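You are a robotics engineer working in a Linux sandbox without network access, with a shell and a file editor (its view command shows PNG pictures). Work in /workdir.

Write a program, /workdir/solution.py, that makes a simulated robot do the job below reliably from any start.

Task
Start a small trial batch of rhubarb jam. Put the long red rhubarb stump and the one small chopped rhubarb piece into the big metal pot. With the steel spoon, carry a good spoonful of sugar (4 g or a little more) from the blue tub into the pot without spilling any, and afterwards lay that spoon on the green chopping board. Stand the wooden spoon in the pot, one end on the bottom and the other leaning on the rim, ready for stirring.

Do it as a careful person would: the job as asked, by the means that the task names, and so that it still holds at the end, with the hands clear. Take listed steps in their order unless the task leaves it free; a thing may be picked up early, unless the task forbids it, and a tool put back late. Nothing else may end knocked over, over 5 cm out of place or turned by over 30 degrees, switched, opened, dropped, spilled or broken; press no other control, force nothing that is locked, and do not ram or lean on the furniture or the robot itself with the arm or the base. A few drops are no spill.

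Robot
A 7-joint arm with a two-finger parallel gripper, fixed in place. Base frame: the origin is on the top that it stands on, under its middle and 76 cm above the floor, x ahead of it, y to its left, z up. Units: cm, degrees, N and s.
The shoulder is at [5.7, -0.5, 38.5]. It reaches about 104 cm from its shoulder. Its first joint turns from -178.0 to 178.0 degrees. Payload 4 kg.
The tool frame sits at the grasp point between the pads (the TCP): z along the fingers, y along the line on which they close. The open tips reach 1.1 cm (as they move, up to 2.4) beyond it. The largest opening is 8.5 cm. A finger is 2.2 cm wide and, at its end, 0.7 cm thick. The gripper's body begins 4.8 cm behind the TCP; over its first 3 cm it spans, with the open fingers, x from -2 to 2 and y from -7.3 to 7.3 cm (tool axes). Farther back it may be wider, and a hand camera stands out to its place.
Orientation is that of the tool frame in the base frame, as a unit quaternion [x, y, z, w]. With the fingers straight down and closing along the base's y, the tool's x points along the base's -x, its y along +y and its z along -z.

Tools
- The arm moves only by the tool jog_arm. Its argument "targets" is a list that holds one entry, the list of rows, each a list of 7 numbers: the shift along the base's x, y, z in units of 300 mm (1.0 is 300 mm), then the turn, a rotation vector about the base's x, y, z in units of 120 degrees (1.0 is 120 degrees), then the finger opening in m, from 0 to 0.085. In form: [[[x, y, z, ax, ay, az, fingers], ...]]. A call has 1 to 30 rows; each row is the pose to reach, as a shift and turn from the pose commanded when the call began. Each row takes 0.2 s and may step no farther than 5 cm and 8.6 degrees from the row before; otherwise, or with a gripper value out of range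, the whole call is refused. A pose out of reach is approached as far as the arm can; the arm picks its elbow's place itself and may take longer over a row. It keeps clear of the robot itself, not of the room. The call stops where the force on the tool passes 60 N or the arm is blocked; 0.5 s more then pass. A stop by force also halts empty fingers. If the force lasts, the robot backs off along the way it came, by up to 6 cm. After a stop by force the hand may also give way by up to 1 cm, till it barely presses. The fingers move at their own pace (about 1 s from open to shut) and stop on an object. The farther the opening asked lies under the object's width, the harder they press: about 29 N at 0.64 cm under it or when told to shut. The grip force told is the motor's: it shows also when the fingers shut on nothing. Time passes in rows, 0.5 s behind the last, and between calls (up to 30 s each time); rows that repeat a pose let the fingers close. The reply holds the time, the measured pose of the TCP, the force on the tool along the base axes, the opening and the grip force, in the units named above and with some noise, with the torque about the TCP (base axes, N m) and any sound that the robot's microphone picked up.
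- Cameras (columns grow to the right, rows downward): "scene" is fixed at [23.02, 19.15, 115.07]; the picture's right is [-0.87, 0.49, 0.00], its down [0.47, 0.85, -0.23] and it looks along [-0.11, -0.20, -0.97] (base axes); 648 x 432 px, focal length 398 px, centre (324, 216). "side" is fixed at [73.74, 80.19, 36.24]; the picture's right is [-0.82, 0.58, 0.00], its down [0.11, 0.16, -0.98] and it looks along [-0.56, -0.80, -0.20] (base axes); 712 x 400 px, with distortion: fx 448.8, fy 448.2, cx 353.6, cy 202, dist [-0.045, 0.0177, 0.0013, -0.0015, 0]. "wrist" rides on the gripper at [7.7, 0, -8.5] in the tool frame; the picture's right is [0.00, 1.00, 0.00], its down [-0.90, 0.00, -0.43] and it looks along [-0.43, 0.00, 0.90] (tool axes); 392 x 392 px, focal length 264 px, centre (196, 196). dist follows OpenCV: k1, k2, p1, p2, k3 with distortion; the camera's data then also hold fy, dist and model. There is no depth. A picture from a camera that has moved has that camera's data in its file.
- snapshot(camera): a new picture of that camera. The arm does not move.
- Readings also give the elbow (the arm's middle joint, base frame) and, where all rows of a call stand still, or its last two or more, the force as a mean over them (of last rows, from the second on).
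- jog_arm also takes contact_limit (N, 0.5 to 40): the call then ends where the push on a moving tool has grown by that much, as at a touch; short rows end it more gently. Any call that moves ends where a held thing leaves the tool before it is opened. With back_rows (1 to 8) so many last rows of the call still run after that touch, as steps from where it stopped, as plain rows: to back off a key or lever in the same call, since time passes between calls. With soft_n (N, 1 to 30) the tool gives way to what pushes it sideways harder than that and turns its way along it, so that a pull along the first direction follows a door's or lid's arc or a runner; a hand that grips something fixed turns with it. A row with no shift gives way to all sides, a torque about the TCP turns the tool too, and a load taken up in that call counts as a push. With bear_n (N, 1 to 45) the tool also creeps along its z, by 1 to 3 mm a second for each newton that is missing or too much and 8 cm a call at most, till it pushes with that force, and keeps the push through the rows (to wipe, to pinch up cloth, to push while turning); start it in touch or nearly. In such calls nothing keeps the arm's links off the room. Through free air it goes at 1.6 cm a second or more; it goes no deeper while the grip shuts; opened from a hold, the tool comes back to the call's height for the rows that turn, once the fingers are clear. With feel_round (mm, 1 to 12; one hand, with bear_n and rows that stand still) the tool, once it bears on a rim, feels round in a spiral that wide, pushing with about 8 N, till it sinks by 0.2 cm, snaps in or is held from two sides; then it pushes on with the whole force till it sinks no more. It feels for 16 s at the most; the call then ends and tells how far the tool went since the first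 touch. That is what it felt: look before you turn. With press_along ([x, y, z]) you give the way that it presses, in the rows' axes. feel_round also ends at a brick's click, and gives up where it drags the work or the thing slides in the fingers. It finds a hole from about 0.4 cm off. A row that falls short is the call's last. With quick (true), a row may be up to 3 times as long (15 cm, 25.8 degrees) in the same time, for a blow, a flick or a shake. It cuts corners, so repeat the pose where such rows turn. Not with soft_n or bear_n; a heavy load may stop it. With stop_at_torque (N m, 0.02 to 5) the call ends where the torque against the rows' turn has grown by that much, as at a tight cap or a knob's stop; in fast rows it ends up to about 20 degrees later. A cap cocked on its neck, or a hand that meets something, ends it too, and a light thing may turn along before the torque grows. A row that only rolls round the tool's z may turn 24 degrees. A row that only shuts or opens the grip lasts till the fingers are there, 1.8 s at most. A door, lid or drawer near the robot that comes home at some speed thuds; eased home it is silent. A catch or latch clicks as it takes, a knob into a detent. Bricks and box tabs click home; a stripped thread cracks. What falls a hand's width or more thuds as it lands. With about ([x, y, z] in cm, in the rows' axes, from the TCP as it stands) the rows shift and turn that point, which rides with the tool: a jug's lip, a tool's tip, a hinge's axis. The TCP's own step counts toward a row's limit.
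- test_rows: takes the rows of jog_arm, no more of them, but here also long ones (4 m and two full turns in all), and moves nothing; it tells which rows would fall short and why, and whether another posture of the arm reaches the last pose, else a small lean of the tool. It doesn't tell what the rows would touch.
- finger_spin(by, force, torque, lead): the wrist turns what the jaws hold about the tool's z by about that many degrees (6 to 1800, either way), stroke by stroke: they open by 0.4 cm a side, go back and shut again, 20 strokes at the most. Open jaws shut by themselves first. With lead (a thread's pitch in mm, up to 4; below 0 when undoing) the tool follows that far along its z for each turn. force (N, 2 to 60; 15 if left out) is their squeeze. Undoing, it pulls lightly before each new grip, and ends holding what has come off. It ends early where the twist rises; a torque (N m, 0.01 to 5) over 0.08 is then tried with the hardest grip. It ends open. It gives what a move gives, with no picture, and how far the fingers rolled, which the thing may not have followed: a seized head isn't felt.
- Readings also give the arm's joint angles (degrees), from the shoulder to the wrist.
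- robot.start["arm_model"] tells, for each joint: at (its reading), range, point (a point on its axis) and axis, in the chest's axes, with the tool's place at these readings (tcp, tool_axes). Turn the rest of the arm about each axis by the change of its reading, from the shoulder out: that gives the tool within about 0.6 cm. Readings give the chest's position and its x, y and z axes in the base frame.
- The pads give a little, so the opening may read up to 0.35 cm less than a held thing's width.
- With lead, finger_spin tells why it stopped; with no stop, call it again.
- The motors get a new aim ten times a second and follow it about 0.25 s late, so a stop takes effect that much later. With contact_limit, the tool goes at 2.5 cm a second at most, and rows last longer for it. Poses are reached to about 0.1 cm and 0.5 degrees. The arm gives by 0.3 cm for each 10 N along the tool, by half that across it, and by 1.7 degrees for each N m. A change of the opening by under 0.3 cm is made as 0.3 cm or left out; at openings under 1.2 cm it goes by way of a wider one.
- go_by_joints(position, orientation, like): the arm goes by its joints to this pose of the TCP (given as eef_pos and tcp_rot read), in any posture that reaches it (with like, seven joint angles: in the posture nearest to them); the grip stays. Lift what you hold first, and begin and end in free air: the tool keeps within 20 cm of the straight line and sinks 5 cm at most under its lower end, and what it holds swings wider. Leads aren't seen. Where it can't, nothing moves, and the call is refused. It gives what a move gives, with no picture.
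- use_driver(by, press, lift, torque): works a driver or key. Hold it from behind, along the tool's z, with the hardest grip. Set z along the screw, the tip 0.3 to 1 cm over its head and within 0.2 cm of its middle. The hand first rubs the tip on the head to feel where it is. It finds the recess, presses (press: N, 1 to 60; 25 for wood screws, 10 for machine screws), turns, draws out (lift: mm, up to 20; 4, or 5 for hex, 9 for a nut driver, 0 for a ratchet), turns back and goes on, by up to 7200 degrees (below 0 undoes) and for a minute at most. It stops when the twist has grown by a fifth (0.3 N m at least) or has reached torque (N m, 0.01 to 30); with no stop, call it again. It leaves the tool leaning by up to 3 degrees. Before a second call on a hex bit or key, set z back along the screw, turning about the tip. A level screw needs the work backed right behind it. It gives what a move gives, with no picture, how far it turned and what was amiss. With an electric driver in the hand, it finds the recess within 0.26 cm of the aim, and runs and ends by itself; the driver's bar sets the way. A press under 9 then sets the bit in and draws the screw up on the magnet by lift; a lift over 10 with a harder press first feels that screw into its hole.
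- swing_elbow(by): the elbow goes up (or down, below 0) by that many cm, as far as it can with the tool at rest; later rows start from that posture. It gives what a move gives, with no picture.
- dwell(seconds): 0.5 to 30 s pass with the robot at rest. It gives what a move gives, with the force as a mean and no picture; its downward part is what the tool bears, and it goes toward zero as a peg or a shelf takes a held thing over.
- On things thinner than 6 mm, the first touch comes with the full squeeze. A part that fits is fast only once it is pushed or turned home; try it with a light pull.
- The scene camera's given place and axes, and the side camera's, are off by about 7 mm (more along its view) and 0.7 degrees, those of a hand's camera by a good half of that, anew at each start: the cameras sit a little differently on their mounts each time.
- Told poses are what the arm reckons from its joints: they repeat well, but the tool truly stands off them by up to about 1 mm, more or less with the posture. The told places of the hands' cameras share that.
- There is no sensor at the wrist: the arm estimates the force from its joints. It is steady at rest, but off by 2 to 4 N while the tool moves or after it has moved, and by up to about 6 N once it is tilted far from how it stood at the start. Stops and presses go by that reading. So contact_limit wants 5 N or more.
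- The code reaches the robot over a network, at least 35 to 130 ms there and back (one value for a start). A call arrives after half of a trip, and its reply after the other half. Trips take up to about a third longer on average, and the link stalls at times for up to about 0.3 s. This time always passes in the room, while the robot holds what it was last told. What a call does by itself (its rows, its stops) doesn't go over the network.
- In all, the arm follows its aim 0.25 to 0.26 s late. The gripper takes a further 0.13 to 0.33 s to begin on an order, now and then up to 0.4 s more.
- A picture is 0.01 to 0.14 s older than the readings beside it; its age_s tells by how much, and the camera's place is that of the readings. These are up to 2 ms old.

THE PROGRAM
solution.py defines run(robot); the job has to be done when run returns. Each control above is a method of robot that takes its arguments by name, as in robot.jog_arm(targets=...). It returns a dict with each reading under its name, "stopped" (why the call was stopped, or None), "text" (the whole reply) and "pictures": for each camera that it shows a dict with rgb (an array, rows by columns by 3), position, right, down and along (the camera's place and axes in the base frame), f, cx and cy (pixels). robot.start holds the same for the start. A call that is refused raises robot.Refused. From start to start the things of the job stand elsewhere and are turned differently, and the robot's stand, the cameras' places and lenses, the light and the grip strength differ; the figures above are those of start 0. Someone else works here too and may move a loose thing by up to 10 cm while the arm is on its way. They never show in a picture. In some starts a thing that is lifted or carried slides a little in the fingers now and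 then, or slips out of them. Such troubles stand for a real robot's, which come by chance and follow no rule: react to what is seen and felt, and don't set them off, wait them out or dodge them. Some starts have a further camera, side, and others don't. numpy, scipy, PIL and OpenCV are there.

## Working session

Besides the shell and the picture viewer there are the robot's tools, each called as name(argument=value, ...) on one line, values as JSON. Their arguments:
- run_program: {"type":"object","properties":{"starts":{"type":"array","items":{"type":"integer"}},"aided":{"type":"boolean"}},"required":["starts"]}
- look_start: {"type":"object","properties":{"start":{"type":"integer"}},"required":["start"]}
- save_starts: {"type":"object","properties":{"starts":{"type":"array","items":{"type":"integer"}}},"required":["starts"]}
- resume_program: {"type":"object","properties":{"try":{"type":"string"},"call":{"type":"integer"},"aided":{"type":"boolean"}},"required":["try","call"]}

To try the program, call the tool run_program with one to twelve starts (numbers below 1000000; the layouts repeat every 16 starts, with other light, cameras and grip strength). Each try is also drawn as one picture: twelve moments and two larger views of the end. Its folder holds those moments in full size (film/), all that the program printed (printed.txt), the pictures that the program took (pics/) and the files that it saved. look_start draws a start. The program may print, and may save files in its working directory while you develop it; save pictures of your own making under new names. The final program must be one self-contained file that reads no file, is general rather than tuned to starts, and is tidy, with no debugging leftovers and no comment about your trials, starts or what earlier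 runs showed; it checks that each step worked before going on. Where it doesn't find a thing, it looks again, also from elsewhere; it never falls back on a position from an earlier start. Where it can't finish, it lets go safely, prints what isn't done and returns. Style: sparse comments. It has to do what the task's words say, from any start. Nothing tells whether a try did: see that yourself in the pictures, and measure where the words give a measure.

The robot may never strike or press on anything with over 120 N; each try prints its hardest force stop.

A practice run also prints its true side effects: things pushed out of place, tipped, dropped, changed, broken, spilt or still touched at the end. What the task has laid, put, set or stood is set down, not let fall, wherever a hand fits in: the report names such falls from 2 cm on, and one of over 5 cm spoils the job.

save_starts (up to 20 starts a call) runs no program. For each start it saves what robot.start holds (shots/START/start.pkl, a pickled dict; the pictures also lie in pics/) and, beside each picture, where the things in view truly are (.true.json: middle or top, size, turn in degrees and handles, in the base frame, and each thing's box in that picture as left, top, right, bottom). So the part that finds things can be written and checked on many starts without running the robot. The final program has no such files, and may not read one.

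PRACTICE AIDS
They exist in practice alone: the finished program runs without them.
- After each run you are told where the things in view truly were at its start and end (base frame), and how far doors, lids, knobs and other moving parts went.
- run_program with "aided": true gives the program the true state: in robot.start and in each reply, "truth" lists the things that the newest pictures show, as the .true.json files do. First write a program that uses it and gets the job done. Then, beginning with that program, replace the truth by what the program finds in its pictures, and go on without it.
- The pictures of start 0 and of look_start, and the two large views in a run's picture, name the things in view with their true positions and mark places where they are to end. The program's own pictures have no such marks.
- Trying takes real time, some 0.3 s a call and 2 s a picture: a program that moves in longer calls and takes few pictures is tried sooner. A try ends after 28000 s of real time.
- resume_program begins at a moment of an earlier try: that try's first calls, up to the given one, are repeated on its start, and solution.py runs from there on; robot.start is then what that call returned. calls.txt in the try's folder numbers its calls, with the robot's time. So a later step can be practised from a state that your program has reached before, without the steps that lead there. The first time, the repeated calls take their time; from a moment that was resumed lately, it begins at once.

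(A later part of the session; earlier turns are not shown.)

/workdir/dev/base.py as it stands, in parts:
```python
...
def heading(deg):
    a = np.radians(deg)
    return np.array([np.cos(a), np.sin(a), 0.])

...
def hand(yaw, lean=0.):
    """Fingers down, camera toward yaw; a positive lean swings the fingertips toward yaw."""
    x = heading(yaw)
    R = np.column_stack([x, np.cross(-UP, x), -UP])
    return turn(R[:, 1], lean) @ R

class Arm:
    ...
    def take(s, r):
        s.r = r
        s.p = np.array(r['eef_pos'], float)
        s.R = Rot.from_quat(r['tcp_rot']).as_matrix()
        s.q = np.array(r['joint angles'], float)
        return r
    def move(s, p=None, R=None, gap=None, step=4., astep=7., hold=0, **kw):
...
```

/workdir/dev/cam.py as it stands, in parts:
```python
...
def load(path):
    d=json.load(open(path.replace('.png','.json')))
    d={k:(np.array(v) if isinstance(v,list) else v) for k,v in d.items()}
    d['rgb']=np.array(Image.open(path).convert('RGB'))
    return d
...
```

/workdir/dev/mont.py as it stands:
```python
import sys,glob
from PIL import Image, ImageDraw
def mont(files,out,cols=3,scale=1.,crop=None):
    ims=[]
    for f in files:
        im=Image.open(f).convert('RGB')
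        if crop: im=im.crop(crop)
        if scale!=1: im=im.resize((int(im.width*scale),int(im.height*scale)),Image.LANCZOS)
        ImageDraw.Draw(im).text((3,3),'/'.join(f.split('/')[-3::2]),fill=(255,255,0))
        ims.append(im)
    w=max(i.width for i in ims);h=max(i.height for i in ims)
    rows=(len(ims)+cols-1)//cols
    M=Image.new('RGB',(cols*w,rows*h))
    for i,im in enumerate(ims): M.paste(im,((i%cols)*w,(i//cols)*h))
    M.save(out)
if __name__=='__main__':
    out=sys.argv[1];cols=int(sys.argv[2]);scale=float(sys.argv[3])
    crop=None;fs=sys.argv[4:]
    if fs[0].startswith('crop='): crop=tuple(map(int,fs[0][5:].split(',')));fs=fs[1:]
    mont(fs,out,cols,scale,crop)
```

save_starts(starts=[16,17,18,19,20,21,22,23,100,1001,20002,300003,54324,77781,999990,123463])

```text
shots/16: start.pkl, pics/000_scene.true.json, pics/000_wrist.true.json, pics/000_side.true.json
shots/17: start.pkl, pics/000_scene.true.json, pics/000_wrist.true.json, pics/000_side.true.json
shots/18: start.pkl, pics/000_scene.true.json, pics/000_wrist.true.json, pics/000_side.true.json
shots/19: start.pkl, pics/000_scene.true.json, pics/000_wrist.true.json, pics/000_side.true.json
shots/20: start.pkl, pics/000_scene.true.json, pics/000_wrist.true.json, pics/000_side.true.json
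shots/21: start.pkl, pics/000_scene.true.json, pics/000_wrist.true.json, pics/000_side.true.json
shots/22: start.pkl, pics/000_scene.true.json, pics/000_wrist.true.json, pics/000_side.true.json
shots/23: start.pkl, pics/000_scene.true.json, pics/000_wrist.true.json, pics/000_side.true.json
shots/100: start.pkl, pics/000_scene.true.json, pics/000_wrist.true.json, pics/000_side.true.json
shots/1001: start.pkl, pics/000_scene.true.json, pics/000_wrist.true.json, pics/000_side.true.json
shots/20002: start.pkl, pics/000_scene.true.json, pics/000_wrist.true.json, pics/000_side.true.json
shots/300003: start.pkl, pics/000_scene.true.json, pics/000_wrist.true.json, pics/000_side.true.json
shots/54324: start.pkl, pics/000_scene.true.json, pics/000_wrist.true.json, pics/000_side.true.json
shots/77781: start.pkl, pics/000_scene.true.json, pics/000_wrist.true.json, pics/000_side.true.json
shots/999990: start.pkl, pics/000_scene.true.json, pics/000_wrist.true.json, pics/000_side.true.json
shots/123463: start.pkl, pics/000_scene.true.json, pics/000_wrist.true.json, pics/000_side.true.json
```

```bash
cd /workdir; python3 -c "
import pickle,json,numpy as np
for s in [16, 17, 18, 19, 20, 21, 22, 23, 100, 1001, 20002, 300003, 54324, 77781, 999990, 123463]:
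    d=pickle.load(open(f'shots/{s}/start.pkl','rb'))
    t={th['name']:th for th in json.load(open(f'shots/{s}/pics/000_scene.true.json'))['things']}
    print(s,s%16,d['eef_pos'],list(d['pictures']),d['pictures']['scene']['position'],d['pictures']['wrist']['f'],[(t[n]['centre'][:2],t[n]['yaw']) for n in ['spoon','stock pot','rhubarb piece'] if n in t])
"; python3 dev/mont.py pics/a.png 3 0.75 shots/{16,17,18,100,1001,20002,300003,54324,77781}/pics/000_scene.png
```

```text
16 0 [45.98, 1.5, 37.17] ['scene', 'wrist', 'side'] [ 35.17  36.13 144.04] 264.0 [([-4.0, 26.6], -90.0), ([33.0, -14.0], -45.0), ([32.2, 24.3], -55.0)]
17 1 [34.43, 30.47, 43.82] ['scene', 'wrist', 'side'] [ 58.48   9.12 112.45] 264.0 [([5.4, 27.1], 72.0), ([33.0, -4.0], -45.0), ([32.2, 34.3], -55.0)]
18 2 [22.57, 30.08, 46.37] ['scene', 'wrist', 'side'] [ 50.06 -21.95 147.65] 264.0 [([5.0, 32.2], -132.0), ([33.0, -9.0], -45.0), ([32.2, 29.3], -55.0)]
19 3 [41.53, 35.07, 40.65] ['scene', 'wrist', 'side'] [ 24.04  -4.36 151.01] 264.0 [([6.2, 27.6], -83.0), ([33.0, -9.0], -45.0), ([32.2, 29.3], -55.0)]
20 4 [40.09, 35.59, 43.42] ['scene', 'wrist', 'side'] [ 51.27   7.19 111.31] 264.0 [([22.9, 1.4], -175.0), ([49.0, 33.0], 45.0), ([10.7, 32.2], 35.0)]
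21 5 [45.95, 1.99, 47.56] ['scene', 'wrist', 'side'] [ 27.1   36.97 114.68] 264.0 [([10.9, 34.5], 80.0), ([33.0, -9.0], -45.0), ([32.2, 29.3], -55.0)]
22 6 [20.51, 31.61, 44.37] ['scene', 'wrist', 'side'] [ 39.36  15.42 116.32] 264.0 [([13.7, 27.6], -90.0), ([33.0, -9.0], -45.0), ([32.2, 29.3], -55.0)]
23 7 [45.27, 7.96, 44.83] ['scene', 'wrist', 'side'] [ 28.01  39.85 113.18] 264.0 [([-4.9, 36.8], -160.0), ([33.0, -9.0], -45.0), ([32.2, 29.3], -55.0)]
100 4 [45.7, 5.28, 45.31] ['scene', 'wrist', 'side'] [ 18.76  60.14 108.57] 264.0 [([22.9, 1.4], -175.0), ([49.0, 33.0], 45.0), ([10.7, 32.2], 35.0)]
1001 9 [20.95, 31.24, 41.46] ['scene', 'wrist', 'side'] [ 53.62 -12.51 109.06] 264.0 [([1.9, 38.2], -11.0), ([33.0, -9.0], -45.0), ([32.2, 29.3], -55.0)]
20002 2 [33.27, 31.78, 46.76] ['scene', 'wrist', 'side'] [ 42.74   0.68 116.92] 264.0 [([5.0, 32.2], -132.0), ([33.0, -9.0], -45.0), ([32.2, 29.3], -55.0)]
300003 3 [41.48, 17.35, 38.04] ['scene', 'wrist', 'side'] [-13.72  25.43 144.53] 264.0 [([6.2, 27.6], -83.0), ([33.0, -9.0], -45.0), ([32.2, 29.3], -55.0)]
54324 4 [50.87, 4.5, 41.59] ['scene', 'wrist', 'side'] [ 53.56  52.61 106.72] 264.0 [([22.9, 1.4], -175.0), ([49.0, 33.0], 45.0), ([10.7, 32.2], 35.0)]
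77781 5 [42.59, -9.49, 40.92] ['scene', 'wrist', 'side'] [ 45.36  15.09 149.91] 264.0 [([10.9, 34.5], 80.0), ([33.0, -9.0], -45.0), ([32.2, 29.3], -55.0)]
999990 6 [45.96, 1.3, 38.02] ['scene', 'wrist', 'side'] [ 11.44  -3.63 150.08] 264.0 [([13.7, 27.6], -90.0), ([33.0, -9.0], -45.0), ([32.2, 29.3], -55.0)]
123463 7 [45.05, -9.22, 46.35] ['scene', 'wrist', 'side'] [ 27.69  18.77 154.57] 264.0 [([-4.9, 36.8], -160.0), ([33.0, -9.0], -45.0), ([32.2, 29.3], -55.0)]
```

View /workdir/pics/a.png

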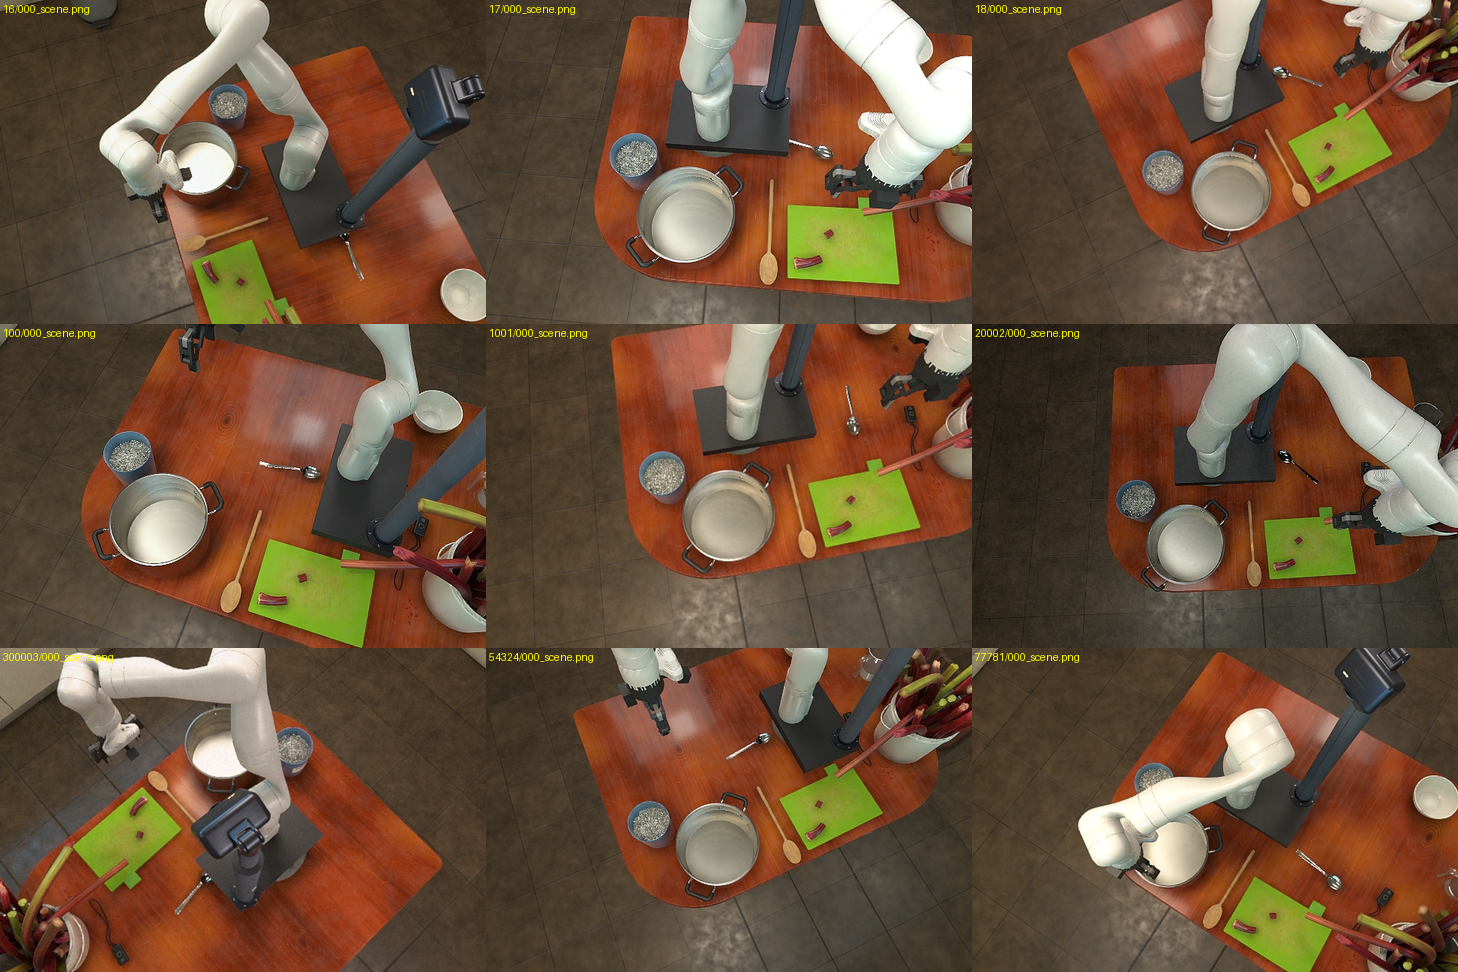

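```bash
cd /workdir; cat > dev/kin.py <<'EOF'

class Kin:
    def __init__(s, start):
        m = start['arm_model']
        C = np.array(start['chest axes'], float).T
        o = np.array(start['chest position'], float)
        s.at = np.array(m['at'], float)
        s.lim = np.array(m['range'], float)
        s.pt = np.array(m['point'], float) @ C.T + o
        ax = np.array(m['axis'], float) @ C.T
        s.ax = ax / np.linalg.norm(ax, axis=1, keepdims=True)
        s.p0 = C @ np.array(m['tcp'], float) + o
        s.R0 = Rot.from_matrix(C @ np.array(m['tool_axes'], float).T).as_matrix()
        s.K = np.array([[[0, -z, y], [z, 0, -x], [-y, x, 0]] for x, y, z in s.ax])
        s.K2 = s.K @ s.K

    def fk(s, q):
        """For n postures: joint points, joint axes, TCP and tool axes."""
        a = np.radians(np.atleast_2d(q) - s.at)
        n = len(a)
        E = np.eye(3) + np.sin(a)[..., None, None] * s.K + (1 - np.cos(a))[..., None, None] * s.K2
        R, t = np.tile(np.eye(3), (n, 1, 1)), np.zeros((n, 3))
        P, A = np.empty((n, 7, 3)), np.empty((n, 7, 3))
        for j in range(7):
            P[:, j], A[:, j] = R @ s.pt[j] + t, R @ s.ax[j]
            R = R @ E[:, j]
            t = P[:, j] - R @ s.pt[j]
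        return P, A, R @ s.p0 + t, R @ s.R0

    def ik(s, q, p, R, iters=8):
        q = np.atleast_2d(q).astype(float)
        for _ in range(iters):
            P, A, tp, tR = s.fk(q)
            e = np.hstack([(p - tp) / 30, Rot.from_matrix(R @ tR.transpose(0, 2, 1)).as_rotvec()])
            J = np.concatenate([np.cross(A, tp[:, None] - P) / 30, A], 2)
            d = J @ np.linalg.solve(J.transpose(0, 2, 1) @ J + 1e-4 * np.eye(6), e[..., None])
            q = q + np.degrees(d[..., 0])
        return q
EOF
cat > dev/t2.py <<'EOF'
def run(robot):
    np.set_printoptions(precision=1,suppress=True,linewidth=200)
    a = Arm(robot); k=Kin(robot.start)
    def mv(p,R,**kw):
        q=a.q.copy();p0=a.p;R0=a.R
        rv=Rot.from_matrix(R@R0.T).as_rotvec()
        for t in np.linspace(0,1,40)[1:]:
            q=k.ik(q,p0+t*(np.array(p)-p0),Rot.from_rotvec(rv*t).as_matrix()@R0,3)[0]
        a.move(p,R,**kw)
        print('move',p,'pred',q,'true',a.q,a.r['stopped'],a.r['clock'],'fk err',k.fk(a.q)[2][0]-a.p, a.p)
    mv(a.p,a.R,hold=20)
    mv([40,0,45],hand(180))
    mv([40,0,45],hand(270))
    mv([40,0,45],hand(360))
    mv([40,0,45],hand(360),hold=20)
    mv([25,-20,35],hand(360))
    mv([40,10,45],hand(45))
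    for q in ([20,20,40,90,-10,70,0],[-20,20,-40,90,10,70,100],[60,20,-10,110,10,50,-100],[60,30,-40,110,30,50,-150]):
        P,A,p,R=k.fk(q)
        r=a.take(robot.go_by_joints(position=p[0].tolist(),orientation=Rot.from_matrix(R[0]).as_quat().tolist(),like=q))
        print('gbj',q,a.q,r['clock'],r['stopped'],p[0],a.p)
    print(r['text'])
    mv(a.p,a.R,hold=20)
    mv([8,30,30],hand(0))
    for tgt in ([-2,33,30],[-6,33,10],[-12,33,30],[-6,22,30],[6,18,8]):
        rows=[[*((np.array(tgt)-a.p)*i/10/30),0,0,0,0.085] for i in range(1,11)]
        r=robot.test_rows(targets=[[[float(v) for v in x] for x in rows]])
        print(tgt,r)
    r=a.take(robot.swing_elbow(by=-5)); print(r['text'])
    r=a.take(robot.swing_elbow(by=20)); print(r['text'])
    robot.snapshot(camera='side');robot.snapshot(camera='scene')
EOF
cat dev/base.py dev/kin.py dev/t2.py > solution.py
```

```text
(no output)
```

run_program(starts=[7])

```text
start 7: the program ran to its end; ended at 59 s after 22 calls; force stops 0; side effects: none; picture: runs/004_start7/film.png
truly, at the start (base frame, cm): rhubarb stump middle [40.0, 23.3, 1.7], turned -76.0 degrees; stock pot middle [33.0, -9.0, 8.0], turned -45.0 degrees; rhubarb piece middle [32.2, 29.3, 1.6], turned -55.0 degrees; spoon middle [-4.9, 36.8, 0.9], turned -160.0 degrees; sugar tub middle [18.0, -25.0, 7.3], turned -90.0 degrees; chopping board middle [32.6, 32.9, 0.4], turned -89.0 degrees; wooden spoon middle [32.0, 13.0, 0.8], turned 0.0 degrees; pot top [33.0, -9.0, 0.5], turned -45.0 degrees
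truly, at the end (base frame, cm): rhubarb stump middle [40.0, 23.3, 1.7], turned -76.0 degrees; stock pot middle [33.0, -9.0, 8.0], turned -45.0 degrees; rhubarb piece middle [32.2, 29.3, 1.6], turned -55.0 degrees; spoon middle [-4.9, 36.8, 0.9], turned -160.0 degrees; sugar tub middle [18.0, -25.0, 7.3], turned -90.0 degrees; chopping board middle [32.6, 32.9, 0.4], turned -89.0 degrees; wooden spoon middle [32.0, 13.0, 0.8], turned 0.0 degrees; pot top [33.0, -9.0, 0.5], turned -45.0 degrees; rhubarb stalk middle [20.4, 60.2, 19.9], turned -140.0 degrees; rhubarb stalk middle [22.1, 62.8, 26.8], turned -81.0 degrees; rhubarb stalk middle [16.1, 62.9, 14.7], turned -174.0 degrees; rhubarb stalk middle [29.8, 58.7, 20.2], turned -89.0 degrees; rhubarb stalk middle [17.3, 64.8, 19.9], turned 171.0 degrees; rhubarb stalk middle [23.9, 58.9, 14.2], turned -85.0 degrees; rhubarb stalk middle [18.9, 61.8, 12.6], turned -161.0 degrees; rhubarb stalk middle [16.0, 67.0, 22.8], turned -92.0 degrees
rce: [3.1, -1.2, -2.6]
moment: [0.39, 0.19, -0.16]
finger_gap: 8.51
grip_force: 0.0
joint angles: [61.2, 29.4, -38.1, 110.1, 28.8, 49.5, -148.7]
elbow: [16.4, 17.5, 75.3]
chest position: [-0.0, 0.01, 38.47]
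chest axes: [[1.0, 0.0, 0.0], [0.0, 1.0, 0.0], [0.0, 0.0, 1.0]]
move [ 9.  39.7 23.8] pred [  61.2   29.4  -38.1  110.1   28.9   49.4 -148.7] true [  61.2   29.4  -38.1  110.1   28.8   49.5 -148.7] None 51.6 fk err [ 0.  -0.1 -0. ] [ 9.  39.7 23.8]
move [8, 30, 30] pred [  35.6   15.2  -60.1  119.3   16.3   54.1 -104.5] true [  36.    15.1  -59.9  119.2   16.2   54.4 -104.9] None 53.2 fk err [-0. -0. -0.] [ 7.9 30.  30.1]
[-2, 33, 30] {'stopped': None, 'text': 'every row is in reach', 'every row is in reach': '', 'pictures': {}}
[-6, 33, 10] {'stopped': None, 'text': 'every row is in reach', 'every row is in reach': '', 'pictures': {}}
[-12, 33, 30] {'stopped': None, 'text': 'every row is in reach', 'every row is in reach': '', 'pictures': {}}
[-6, 22, 30] {'stopped': None, 'text': "would fall short: row 7, 8, 9, 10 (row 7: the arm would meet the robot's body; short by 0.6 cm and 0.0 degrees; no clear posture reaches the last pose from here)", 'would fall short': "row 7, 8, 9, 10 (row 7: the arm would meet the robot's body; short by 0.6 cm and 0.0 degrees; no clear posture reaches the last pose from here)", 'pictures': {}}
[6, 18, 8] {'stopped': None, 'text': 'would fall short: row 7, 8, 9, 10 (row 7: joint 4 at its end (1 is at the shoulder); short by 1.2 cm and 0.0 degrees; no clear posture reaches the last pose from here)', 'would fall short': 'row 7, 8, 9, 10 (row 7: joint 4 at its end (1 is at the shoulder); short by 1.2 cm and 0.0 degrees; no clear posture reaches the last pose from here)', 'pictures': {}}
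clock: 55.5
eef_pos: [7.94, 29.99, 29.97]
tcp_rot: [1.0, -0.002, 0.0, 0.002]
force: [-0.2, -0.7, -2.1]
moment: [0.07, -0.06, -0.07]
finger_gap: 8.51
grip_force: 0.1
joint angles: [25.6, 31.3, -85.3, 119.0, 35.3, 63.3, -128.1]
elbow: [25.71, 8.2, 74.79]
chest position: [-0.0, 0.01, 38.47]
chest axes: [[1.0, 0.0, 0.0], [0.0, 1.0, 0.0], [0.0, 0.0, 1.0]]
clock: 58.5
eef_pos: [7.93, 29.99, 29.97]
tcp_rot: [1.0, -0.002, 0.001, 0.003]
force: [0.0, -0.2, -0.1]
moment: [0.11, -0.11, 0.01]
finger_gap: 8.51
grip_force: 0.2
joint angles: [63.8, 8.8, -25.2, 119.9, 4.8, 52.5, -91.8]
elbow: [9.3, 5.2, 80.09]
out of reach, approached as far as the arm can: row 1
chest position: [-0.0, 0.01, 38.47]
chest axes: [[1.0, 0.0, 0.0], [0.0, 1.0, 0.0], [0.0, 0.0, 1.0]]
```

```bash
cd /workdir; cat $(ls -d runs/* | tail -1)/printed.txt
```

```text
move [ 43.4 -15.2  47.2] pred [   9.7   14.    42.8   81.4   -9.6   88.3 -147.4] true [   9.7   14.    42.8   81.5   -9.5   88.2 -147.5] None 4.8 fk err [-0. -0. -0.] [ 43.4 -15.2  47.2]
move [40, 0, 45] pred [  30.5    3.6   33.3   95.2   -2.    81.8 -177. ] true [  45.7    3.9   50.1   95.6   -3.1   81.9 -175.2] None 7.0 fk err [-0.1  0.  -0. ] [40. -0. 45.]
move [40, 0, 45] pred [ 40.6   3.8  44.4  95.4  -2.7  81.9 -85.9] true [ 38.3   3.8  41.7  95.5  -2.4  81.8 -86.1] None 10.3 fk err [-0. -0. -0.] [40.   0.1 44.9]
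move [40, 0, 45] pred [33.9  3.6 36.9 95.3 -2.2 81.8  3.3] true [31.4  3.6 34.6 95.2 -2.3 81.9  3.2] None 13.5 fk err [-0.  -0.1  0. ] [40. -0. 45.]
move [40, 0, 45] pred [31.6  3.6 34.5 95.2 -2.1 81.8  3.1] true [31.8  3.5 34.4 95.3 -1.8 81.7  3. ] None 18.3 fk err [0. 0. 0.] [40.  0. 45.]
move [25, -20, 35] pred [ 14.5  -3.4  59.5 119.4   3.3  62.3  43.5] true [ 19.4  -3.9  64.4 119.4   3.7  62.5  43.1] None 20.5 fk err [-0.  0. -0.] [ 25. -20.  35.]
move [40, 10, 45] pred [43.5  5.7 30.8 93.  -3.  82.1 32.6] true [40.7  5.6 27.7 92.9 -2.5 82.1 32.2] None 23.7 fk err [-0. -0. -0.] [40.   9.9 45.1]
gbj [20, 20, 40, 90, -10, 70, 0] [ 20.3  20.1  40.6  90.  -10.3  70.2   0.5] 26.9 None [50.3 -8.7 38.7] [50.3 -8.7 38.7]
gbj [-20, 20, -40, 90, 10, 70, 100] [-19.   19.8 -38.6  89.9   9.5  70.1 100.3] 32.7 None [48.7  8.9 39.3] [48.7  8.9 39.3]
gbj [60, 20, -10, 110, 10, 50, -100] [ 59.6  20.1 -10.3 109.8   9.8  50.2 -99.4] 43.5 None [22.7 34.9 27.2] [22.7 35.  27.2]
gbj [60, 30, -40, 110, 30, 50, -150] [  61.2   29.4  -38.1  110.1   28.8   49.5 -148.7] 46.8 None [ 9.  39.6 23.8] [ 9.  39.7 23.8]
clock: 46.8
eef_pos: [9.03, 39.66, 23.83]
tcp_rot: [0.957, -0.289, 0.03, -0.016]
force: [3.1, -1.2, -2.6]
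moment: [0.39, 0.19, -0.16]
finger_gap: 8.51
grip_force: 0.0
joint angles: [61.2, 29.4, -38.1, 110.1, 28.8, 49.5, -148.7]
elbow: [16.4, 17.5, 75.3]
chest position: [-0.0, 0.01, 38.47]
chest axes: [[1.0, 0.0, 0.0], [0.0, 1.0, 0.0], [0.0, 0.0, 1.0]]
move [ 9.  39.7 23.8] pred [  61.2   29.4  -38.1  110.1   28.9   49.4 -148.7] true [  61.2   29.4  -38.1  110.1   28.8   49.5 -148.7] None 51.6 fk err [ 0.  -0.1 -0. ] [ 9.  39.7 23.8]
move [8, 30, 30] pred [  35.6   15.2  -60.1  119.3   16.3   54.1 -104.5] true [  36.    15.1  -59.9  119.2   16.2   54.4 -104.9] None 53.2 fk err [-0. -0. -0.] [ 7.9 30.  30.1]
[-2, 33, 30] {'stopped': None, 'text': 'every row is in reach', 'every row is in reach': '', 'pictures': {}}
[-6, 33, 10] {'stopped': None, 'text': 'every row is in reach', 'every row is in reach': '', 'pictures': {}}
[-12, 33, 30] {'stopped': None, 'text': 'every row is in reach', 'every row is in reach': '', 'pictures': {}}
[-6, 22, 30] {'stopped': None, 'text': "would fall short: row 7, 8, 9, 10 (row 7: the arm would meet the robot's body; short by 0.6 cm and 0.0 degrees; no clear posture reaches the last pose from here)", 'would fall short': "row 7, 8, 9, 10 (row 7: the arm would meet the robot's body; short by 0.6 cm and 0.0 degrees; no clear posture reaches the last pose from here)", 'pictures': {}}
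[6, 18, 8] {'stopped': None, 'text': 'would fall short: row 7, 8, 9, 10 (row 7: joint 4 at its end (1 is at the shoulder); short by 1.2 cm and 0.0 degrees; no clear posture reaches the last pose from here)', 'would fall short': 'row 7, 8, 9, 10 (row 7: joint 4 at its end (1 is at the shoulder); short by 1.2 cm and 0.0 degrees; no clear posture reaches the last pose from here)', 'pictures': {}}
clock: 55.5
eef_pos: [7.94, 29.99, 29.97]
tcp_rot: [1.0, -0.002, 0.0, 0.002]
force: [-0.2, -0.7, -2.1]
moment: [0.07, -0.06, -0.07]
finger_gap: 8.51
grip_force: 0.1
joint angles: [25.6, 31.3, -85.3, 119.0, 35.3, 63.3, -128.1]
elbow: [25.71, 8.2, 74.79]
chest position: [-0.0, 0.01, 38.47]
chest axes: [[1.0, 0.0, 0.0], [0.0, 1.0, 0.0], [0.0, 0.0, 1.0]]
clock: 58.5
eef_pos: [7.93, 29.99, 29.97]
tcp_rot: [1.0, -0.002, 0.001, 0.003]
force: [0.0, -0.2, -0.1]
moment: [0.11, -0.11, 0.01]
finger_gap: 8.51
grip_force: 0.2
joint angles: [63.8, 8.8, -25.2, 119.9, 4.8, 52.5, -91.8]
elbow: [9.3, 5.2, 80.09]
out of reach, approached as far as the arm can: row 1
chest position: [-0.0, 0.01, 38.47]
chest axes: [[1.0, 0.0, 0.0], [0.0, 1.0, 0.0], [0.0, 0.0, 1.0]]
```

```bash
cd /workdir; cat > dev/t3.py <<'EOF'
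def run(robot):
    np.set_printoptions(precision=2,suppress=True,linewidth=200)
    a = Arm(robot); k=Kin(robot.start)
    def mv(p,R,**kw):
        a.move(p,R,**kw)
        print('move',np.array(p),a.p,a.q,a.r['stopped'],a.r['force'],a.r['finger_gap'],a.r['grip_force'])
    c=np.array([9.1,33.7,0]); yaw=163; u=heading(yaw)
    mv([40,-5,45],hand(270))
    mv([40,0,45],hand(0))
    mv([25,25,35],hand(73))
    mv(c+[0,0,12],hand(73)); robot.snapshot(camera='wrist')
    v=heading(73)
    mv(c+v*6+[0,0,12],hand(73,-20))
    mv(c+v*6+[0,0,7],hand(73,-40)); robot.snapshot(camera='wrist')
    mv(c+v*3+[0,0,14],hand(73,-10))
    mv(c-u*5+[0,0,14],hand(163,10),gap=3)
    R=hand(163,40)
    g=c-u*5.5
    p=g+[0,0,0.15]-(R[:,2]*2.35-R[:,0]*1.1)
    mv(p+[0,0,8],R); robot.snapshot(camera='wrist')
    mv(p+[0,0,1],R,hold=2)
    mv(p-[0,0,1],R,step=0.1,contact_limit=5)
    print(a.r['text'],p)
    mv(p,R,hold=2); robot.snapshot(camera='wrist')
    mv(p,R,gap=0,hold=3)
    robot.snapshot(camera='wrist')
    mv(p+[0,0,6],R,step=1);robot.snapshot(camera='wrist')
    mv([25,25,28],R)
    mv([55,5,28],hand(90,40));robot.snapshot(camera='side');robot.snapshot(camera='wrist')
EOF
cat dev/base.py dev/kin.py dev/t3.py > solution.py
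```

```text
(no output)
```

run_program(starts=[12], aided=true)

```text
start 12: the program ran to its end; ended at 36 s after 24 calls; force stops 0; side effects: none; picture: runs/005_start12/film.png
truly, at the start (base frame, cm): rhubarb stump middle [40.0, 28.3, 1.7], turned -76.0 degrees; stock pot middle [33.0, -4.0, 8.0], turned -45.0 degrees; rhubarb piece middle [32.2, 34.3, 1.6], turned -55.0 degrees; spoon middle [9.1, 33.7, 0.9], turned 163.0 degrees; sugar tub middle [18.0, -20.0, 7.3], turned -90.0 degrees; chopping board middle [32.6, 37.9, 0.4], turned -89.0 degrees; wooden spoon middle [32.0, 18.0, 0.8], turned 0.0 degrees; pot top [33.0, -4.0, 0.5], turned -45.0 degrees
truly, at the end (base frame, cm): rhubarb stump middle [40.0, 28.3, 1.7], turned -76.0 degrees; stock pot middle [33.0, -4.0, 8.0], turned -45.0 degrees; rhubarb piece middle [32.2, 34.3, 1.6], turned -55.0 degrees; spoon middle [6.6, 40.5, 0.9], turned 158.0 degrees; sugar tub middle [18.0, -20.0, 7.3], turned -90.0 degrees; chopping board middle [32.6, 37.9, 0.4], turned -89.0 degrees; wooden spoon middle [32.0, 18.0, 0.8], turned 0.0 degrees; pot top [33.0, -4.0, 0.5], turned -45.0 degrees
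truly, parts that move: shutter button slides from 0 (shut) to 2 (open) mm: -0 at the start, -0 to -0 on the way, -0 at the end
8, 0.0] 8.52 0.0
move [40  0 45] [40.   -0.03 44.94] [31.5  3.8 34.4 95.2 -2.  81.9  2.7] None [1.0, -1.4, -0.7] 8.52 0.2
move [25 25 35] [24.98 25.05 34.98] [ 56.6   4.7   4.4 112.7  -0.4  62.6  21. ] None [-0.4, -0.9, 0.3] 8.52 0.1
move [ 9.1 33.7 12. ] [ 9.12 33.66 12.01] [ 85.9  35.1   1.8 127.2  -3.3  17.8  -8.1] None [-0.2, -1.0, 0.6] 8.52 0.1
move [10.85 39.44 12.  ] [10.86 39.42 12.04] [82.  48.2  2.4 95.5 -5.5 56.  -3.4] None [-1.2, -2.3, 1.7] 8.52 0.0
move [10.85 39.44  7.  ] [10.88 39.46  7.08] [80.7 67.6  1.9 71.4 -5.4 81.1 -3.7] None [-0.9, -2.2, 2.8] 8.52 0.1
move [ 9.98 36.57 14.  ] [ 9.96 36.56 13.92] [ 83.2  38.2   1.7 111.4  -4.6  40.3  -5. ] None [-1.0, -0.8, 0.0] 8.52 0.1
move [13.88 32.24 14.  ] [13.86 32.25 13.98] [ 44.2  36.9 -31.2 126.9  22.5  22.1  72.2] None [-0.4, -1.3, 0.0] 3.04 0.1
move [15.   31.9  10.66] [15.   31.95 10.73] [  9.3  66.3 -50.7 117.4  19.5  32.6  99.3] None [-0.8, -4.1, -0.7] 3.04 0.0
move [15.   31.9   3.66] [15.02 31.85  3.55] [ 12.4  74.5 -44.  115.   24.5  26.4 100.7] None [0.1, -2.2, 0.5] 3.04 0.1
move [15.   31.9   1.66] [14.99 31.86  2.55] [ 12.5  75.7 -43.1 114.8  25.3  25.2 101.1] stopped in row 14: the force on the tool changed by as much as was asked; the commanded pose now lies on the row's line, as far along as the tool got [0.3, -3.9, 0.1] 3.04 0.1
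clock: 26.3
eef_pos: [14.99, 31.86, 2.55]
tcp_rot: [0.139, 0.93, 0.053, -0.337]
force: [0.3, -3.9, 0.1]
moment: [0.42, -0.03, -0.19]
finger_gap: 3.04
grip_force: 0.1
joint angles: [12.5, 75.7, -43.1, 114.8, 25.3, 25.2, 101.1]
elbow: [45.8, 8.09, 49.31]
joints allow a turn about the tool's z of: [360.0, -110.0]
chest position: [-0.01, 0.01, 38.49]
chest axes: [[1.0, 0.0, 0.0], [0.0, 1.0, 0.0], [0.0, 0.0, 1.0]]
stopped in row 14: the force on the tool changed by as much as was asked; the commanded pose now lies on the row's line, as far along as the tool got [15.   31.9   2.66]
move [15.   31.9   2.66] [15.03 31.92  2.62] [ 12.7  75.6 -43.3 114.4  25.   26.  100.9] None [0.0, -4.0, 0.4] 3.04 0.0
move [15.   31.9   2.66] [15.02 31.91  2.62] [ 12.5  75.6 -43.3 114.7  25.3  25.3 101. ] None [-0.5, -2.7, 0.1] 0.0 27.7
move [15.   31.9   8.66] [14.96 31.87  8.75] [ 10.   68.7 -49.1 117.   21.7  30.8  98.8] None [-0.2, -3.5, -0.8] 0.0 28.1
move [25 25 28] [25.02 25.   28.02] [-13.3  50.7 -67.4 105.5   9.5  68.2 107.3] None [-1.1, -2.8, -2.3] 0.0 28.0
move [55  5 28] [55.09  4.94 27.91] [-46.   51.8 -53.8  87.6  -0.7  59.4  94.7] None [0.0, -1.4, -1.0] 0.0 27.7
```

```bash
cd /workdir; D=$(ls -d runs/* | tail -1); ls $D/pics | grep png; python3 dev/mont.py pics/a.png 3 1.2 $(ls $D/pics/*wrist.png | tail -n +2 | head -6)
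```

```text
000_scene.png
000_side.png
000_wrist.png
007_wrist.png
010_wrist.png
015_wrist.png
020_wrist.png
022_wrist.png
024_wrist.png
028_side.png
029_wrist.png
```

View /workdir/pics/a.png

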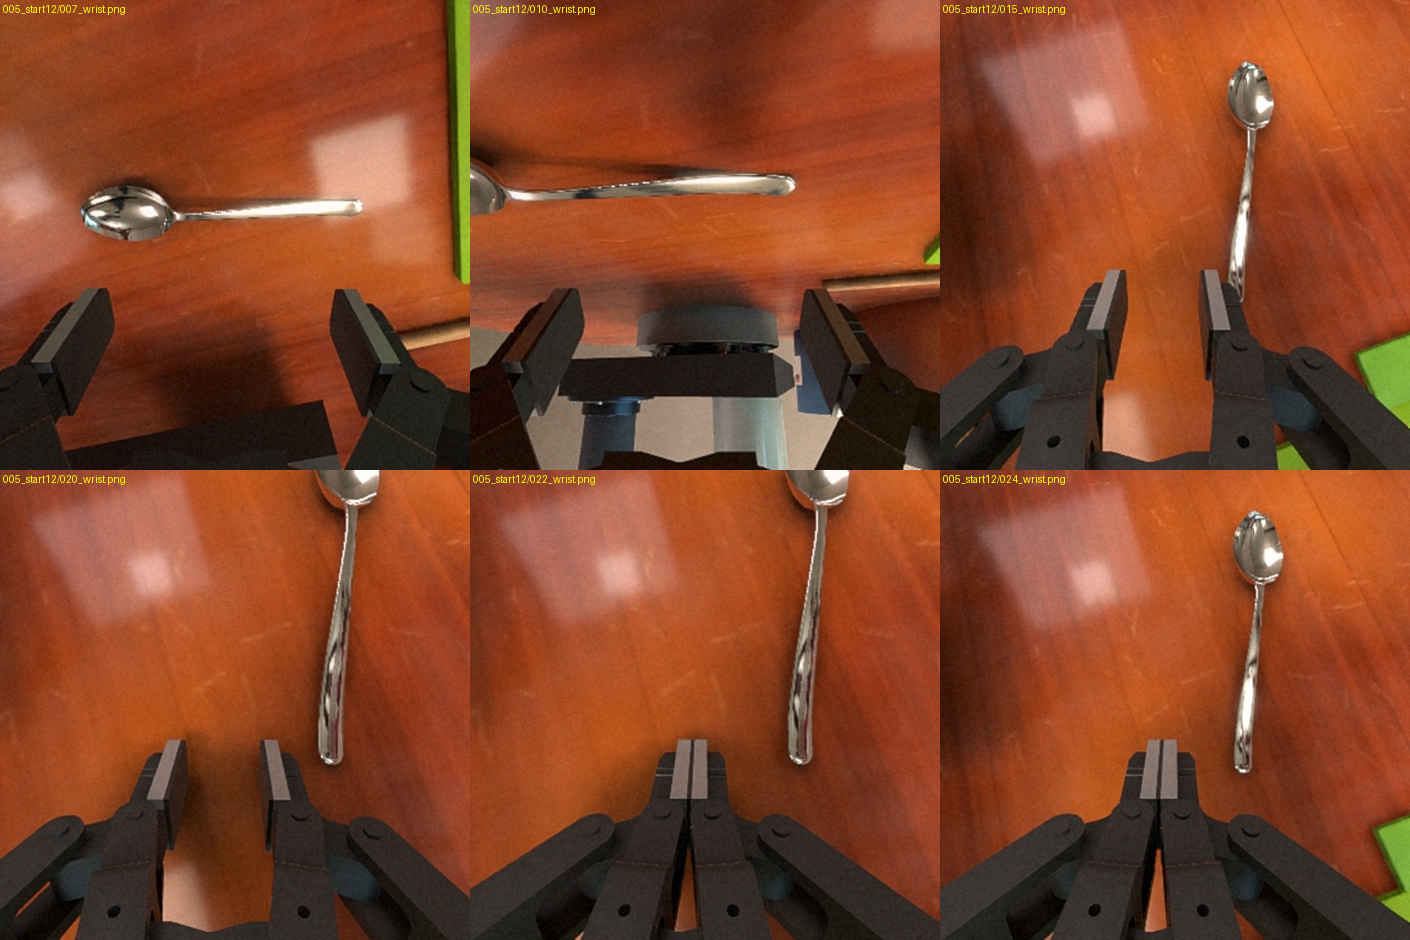

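```bash
cd /workdir; cat > dev/t3.py <<'EOF'
def run(robot):
    np.set_printoptions(precision=2,suppress=True,linewidth=200)
    a = Arm(robot); k=Kin(robot.start)
    def mv(p,R,**kw):
        a.move(p,R,**kw)
        print('move',np.array(p),a.p,a.q,a.r['stopped'],a.r['force'],a.r['finger_gap'],a.r['grip_force'])
    c=np.array([9.1,33.7,0]); yaw=163; u=heading(yaw)
    mv([40,-5,45],hand(270))
    mv([40,0,45],hand(0))
    mv([25,25,35],hand(73))
    mv(c+[0,0,12],hand(73)); r=robot.snapshot(camera='wrist')
    t=[t for t in r['truth'] if t['name']=='spoon'][0]; print(t)
    c=np.array(t['centre'])*[1,1,0]; yaw=t['yaw']; u=heading(yaw)
    mv(c-u*5+[0,0,14],hand(yaw,10),gap=3)
    R=hand(yaw,40)
    g=c-u*4.5
    p=g+[0,0,0.12]-(R[:,2]*2.35-R[:,0]*1.1)
    mv(p+[0,0,8],R); robot.snapshot(camera='wrist')
    mv(p+[0,0,1],R,hold=2)
    mv(p,R,hold=2); robot.snapshot(camera='wrist')
    mv(p,R,gap=0,hold=3)
    print('grasp',a.p,a.r['tcp_rot'],c,yaw)
    robot.snapshot(camera='wrist')
    mv(p+[0,0,6],R,step=1);robot.snapshot(camera='wrist')
    mv([25,25,28],R)
    mv([55,-5,30],hand(90,40))
    mv([78,-20,32],hand(72,40));r=robot.snapshot(camera='side');robot.snapshot(camera='wrist')
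    print([t for t in r['truth'] if t['name']=='spoon'], a.p,a.r['tcp_rot'])
EOF
cat dev/base.py dev/kin.py dev/t3.py > solution.py
```

```text
(no output)
```

run_program(starts=[12], aided=true)

```text
start 12: the program ran to its end; ended at 31 s after 20 calls; force stops 0; side effects: dessert spoon is still touched; picture: runs/006_start12/film.png
truly, at the start (base frame, cm): rhubarb stump middle [40.0, 28.3, 1.7], turned -76.0 degrees; stock pot middle [33.0, -4.0, 8.0], turned -45.0 degrees; rhubarb piece middle [32.2, 34.3, 1.6], turned -55.0 degrees; spoon middle [9.1, 33.7, 0.9], turned 163.0 degrees; sugar tub middle [18.0, -20.0, 7.3], turned -90.0 degrees; chopping board middle [32.6, 37.9, 0.4], turned -89.0 degrees; wooden spoon middle [32.0, 18.0, 0.8], turned 0.0 degrees; pot top [33.0, -4.0, 0.5], turned -45.0 degrees
truly, at the end (base frame, cm): rhubarb stump middle [40.0, 28.3, 1.7], turned -76.0 degrees; stock pot middle [33.0, -4.0, 8.0], turned -45.0 degrees; rhubarb piece middle [32.2, 34.3, 1.6], turned -55.0 degrees; spoon middle [74.2, -11.7, 29.8], turned 76.0 degrees; sugar tub middle [18.0, -20.0, 7.3], turned -90.0 degrees; chopping board middle [32.6, 37.9, 0.4], turned -89.0 degrees; wooden spoon middle [32.0, 18.0, 0.8], turned 0.0 degrees; pot top [33.0, -4.0, 0.5], turned -45.0 degrees
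truly, parts that move: shutter button slides from 0 (shut) to 2 (open) mm: -0 at the start, -0 to -0 on the way, -0 at the end
move [40 -5 45] [40.   -4.98 45.03] [ 33.3   4.5  45.9  94.9  -3.1  81.9 -77. ] None [0.2, -2.7, -0.1] 8.52 0.0
move [40  0 45] [40.05 -0.03 44.97] [31.5  3.9 34.5 95.  -2.  82.   3. ] None [0.7, -1.6, -0.7] 8.52 0.2
move [25 25 35] [24.94 24.99 34.94] [ 56.5   4.6   4.4 112.9  -0.6  62.4  21.5] None [-0.9, -1.0, 0.7] 8.52 0.1
move [ 9.1 33.7 12. ] [ 9.11 33.67 12.02] [ 85.7  35.1   2.  127.2  -4.6  17.8  -6.7] None [0.2, -1.4, 0.1] 8.52 0.1
{'name': 'spoon', 'centre': [9.1, 33.7, 0.9], 'size': [18.9, 3.9, 1.8], 'yaw': 163.0, 'tilt': 0, 'foot_top_z': [0.0, 1.8], 'handles': [[11.6, 33.0, 0.8]]}
move [13.88 32.24 14.  ] [13.94 32.26 14.07] [ 41.4  38.1 -35.1 126.6  28.2  23.7  66.2] None [-1.6, -1.8, -1.2] 3.04 0.1
move [14.04 32.19 10.63] [14.04 32.18 10.64] [  8.9  68.  -53.3 118.5  25.2  31.7  92.9] None [-0.8, -3.5, -1.4] 3.04 0.0
move [14.04 32.19  3.63] [13.94 32.23  3.57] [ 12.5  75.7 -46.  116.1  30.4  25.5  94.1] None [-0.7, -3.0, -0.7] 3.04 0.1
move [14.04 32.19  2.63] [14.1  32.21  2.6 ] [ 12.6  76.8 -45.2 115.4  31.   25.1  94.5] None [-1.3, -3.4, 0.5] 3.04 0.0
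move [14.04 32.19  2.63] [14.07 32.12  2.69] [ 12.   77.2 -45.4 115.5  31.   25.1  94.8] None [0.0, -3.1, 1.6] 1.08 37.6
grasp [14.07 32.12  2.69] [0.141, 0.928, 0.052, -0.34] [ 9.1 33.7  0. ] 163.0
move [14.04 32.19  8.63] [13.99 32.16  8.62] [ 10.1  70.2 -51.2 118.   27.2  30.   92.4] None [-1.1, -3.0, -1.1] 1.08 38.1
move [25 25 28] [24.98 25.07 28.  ] [-13.9  53.3 -71.  105.3  12.9  69.  102.6] None [-0.2, -3.8, -1.5] 1.08 37.9
move [55 -5 30] [55.06 -5.01 29.91] [-54.8  55.9 -58.6  77.7   5.5  72.8  97.2] None [1.3, -1.5, -2.9] 1.08 37.6
move [ 78 -20  32] [ 72.94 -16.71  31.57] [-31.4  76.2 -49.1   4.7   7.8 106.4  93.6] None [0.6, -1.0, -1.3] 1.08 37.8
[{'name': 'spoon', 'centre': [74.2, -11.7, 29.7], 'size': [18.9, 3.9, 1.8], 'yaw': 76.0, 'tilt': 1, 'foot_top_z': [28.7, 30.7], 'handles': [[73.6, -14.3, 29.7]]}] [ 72.94 -16.71  31.57] [0.742, 0.578, 0.271, -0.206]
```

```bash
cd /workdir; D=$(ls -d runs/* | tail -1); ls $D/pics | grep png; python3 dev/mont.py pics/a.png 3 1.2 $(ls $D/pics/*wrist.png | tail -n +3 | head -5) ; python3 dev/mont.py pics/b.png 1 2 $(ls $D/pics/*side.png | tail -n 1)
```

```text
000_scene.png
000_side.png
000_wrist.png
007_wrist.png
011_wrist.png
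014_wrist.png
016_wrist.png
019_wrist.png
024_side.png
025_wrist.png
```

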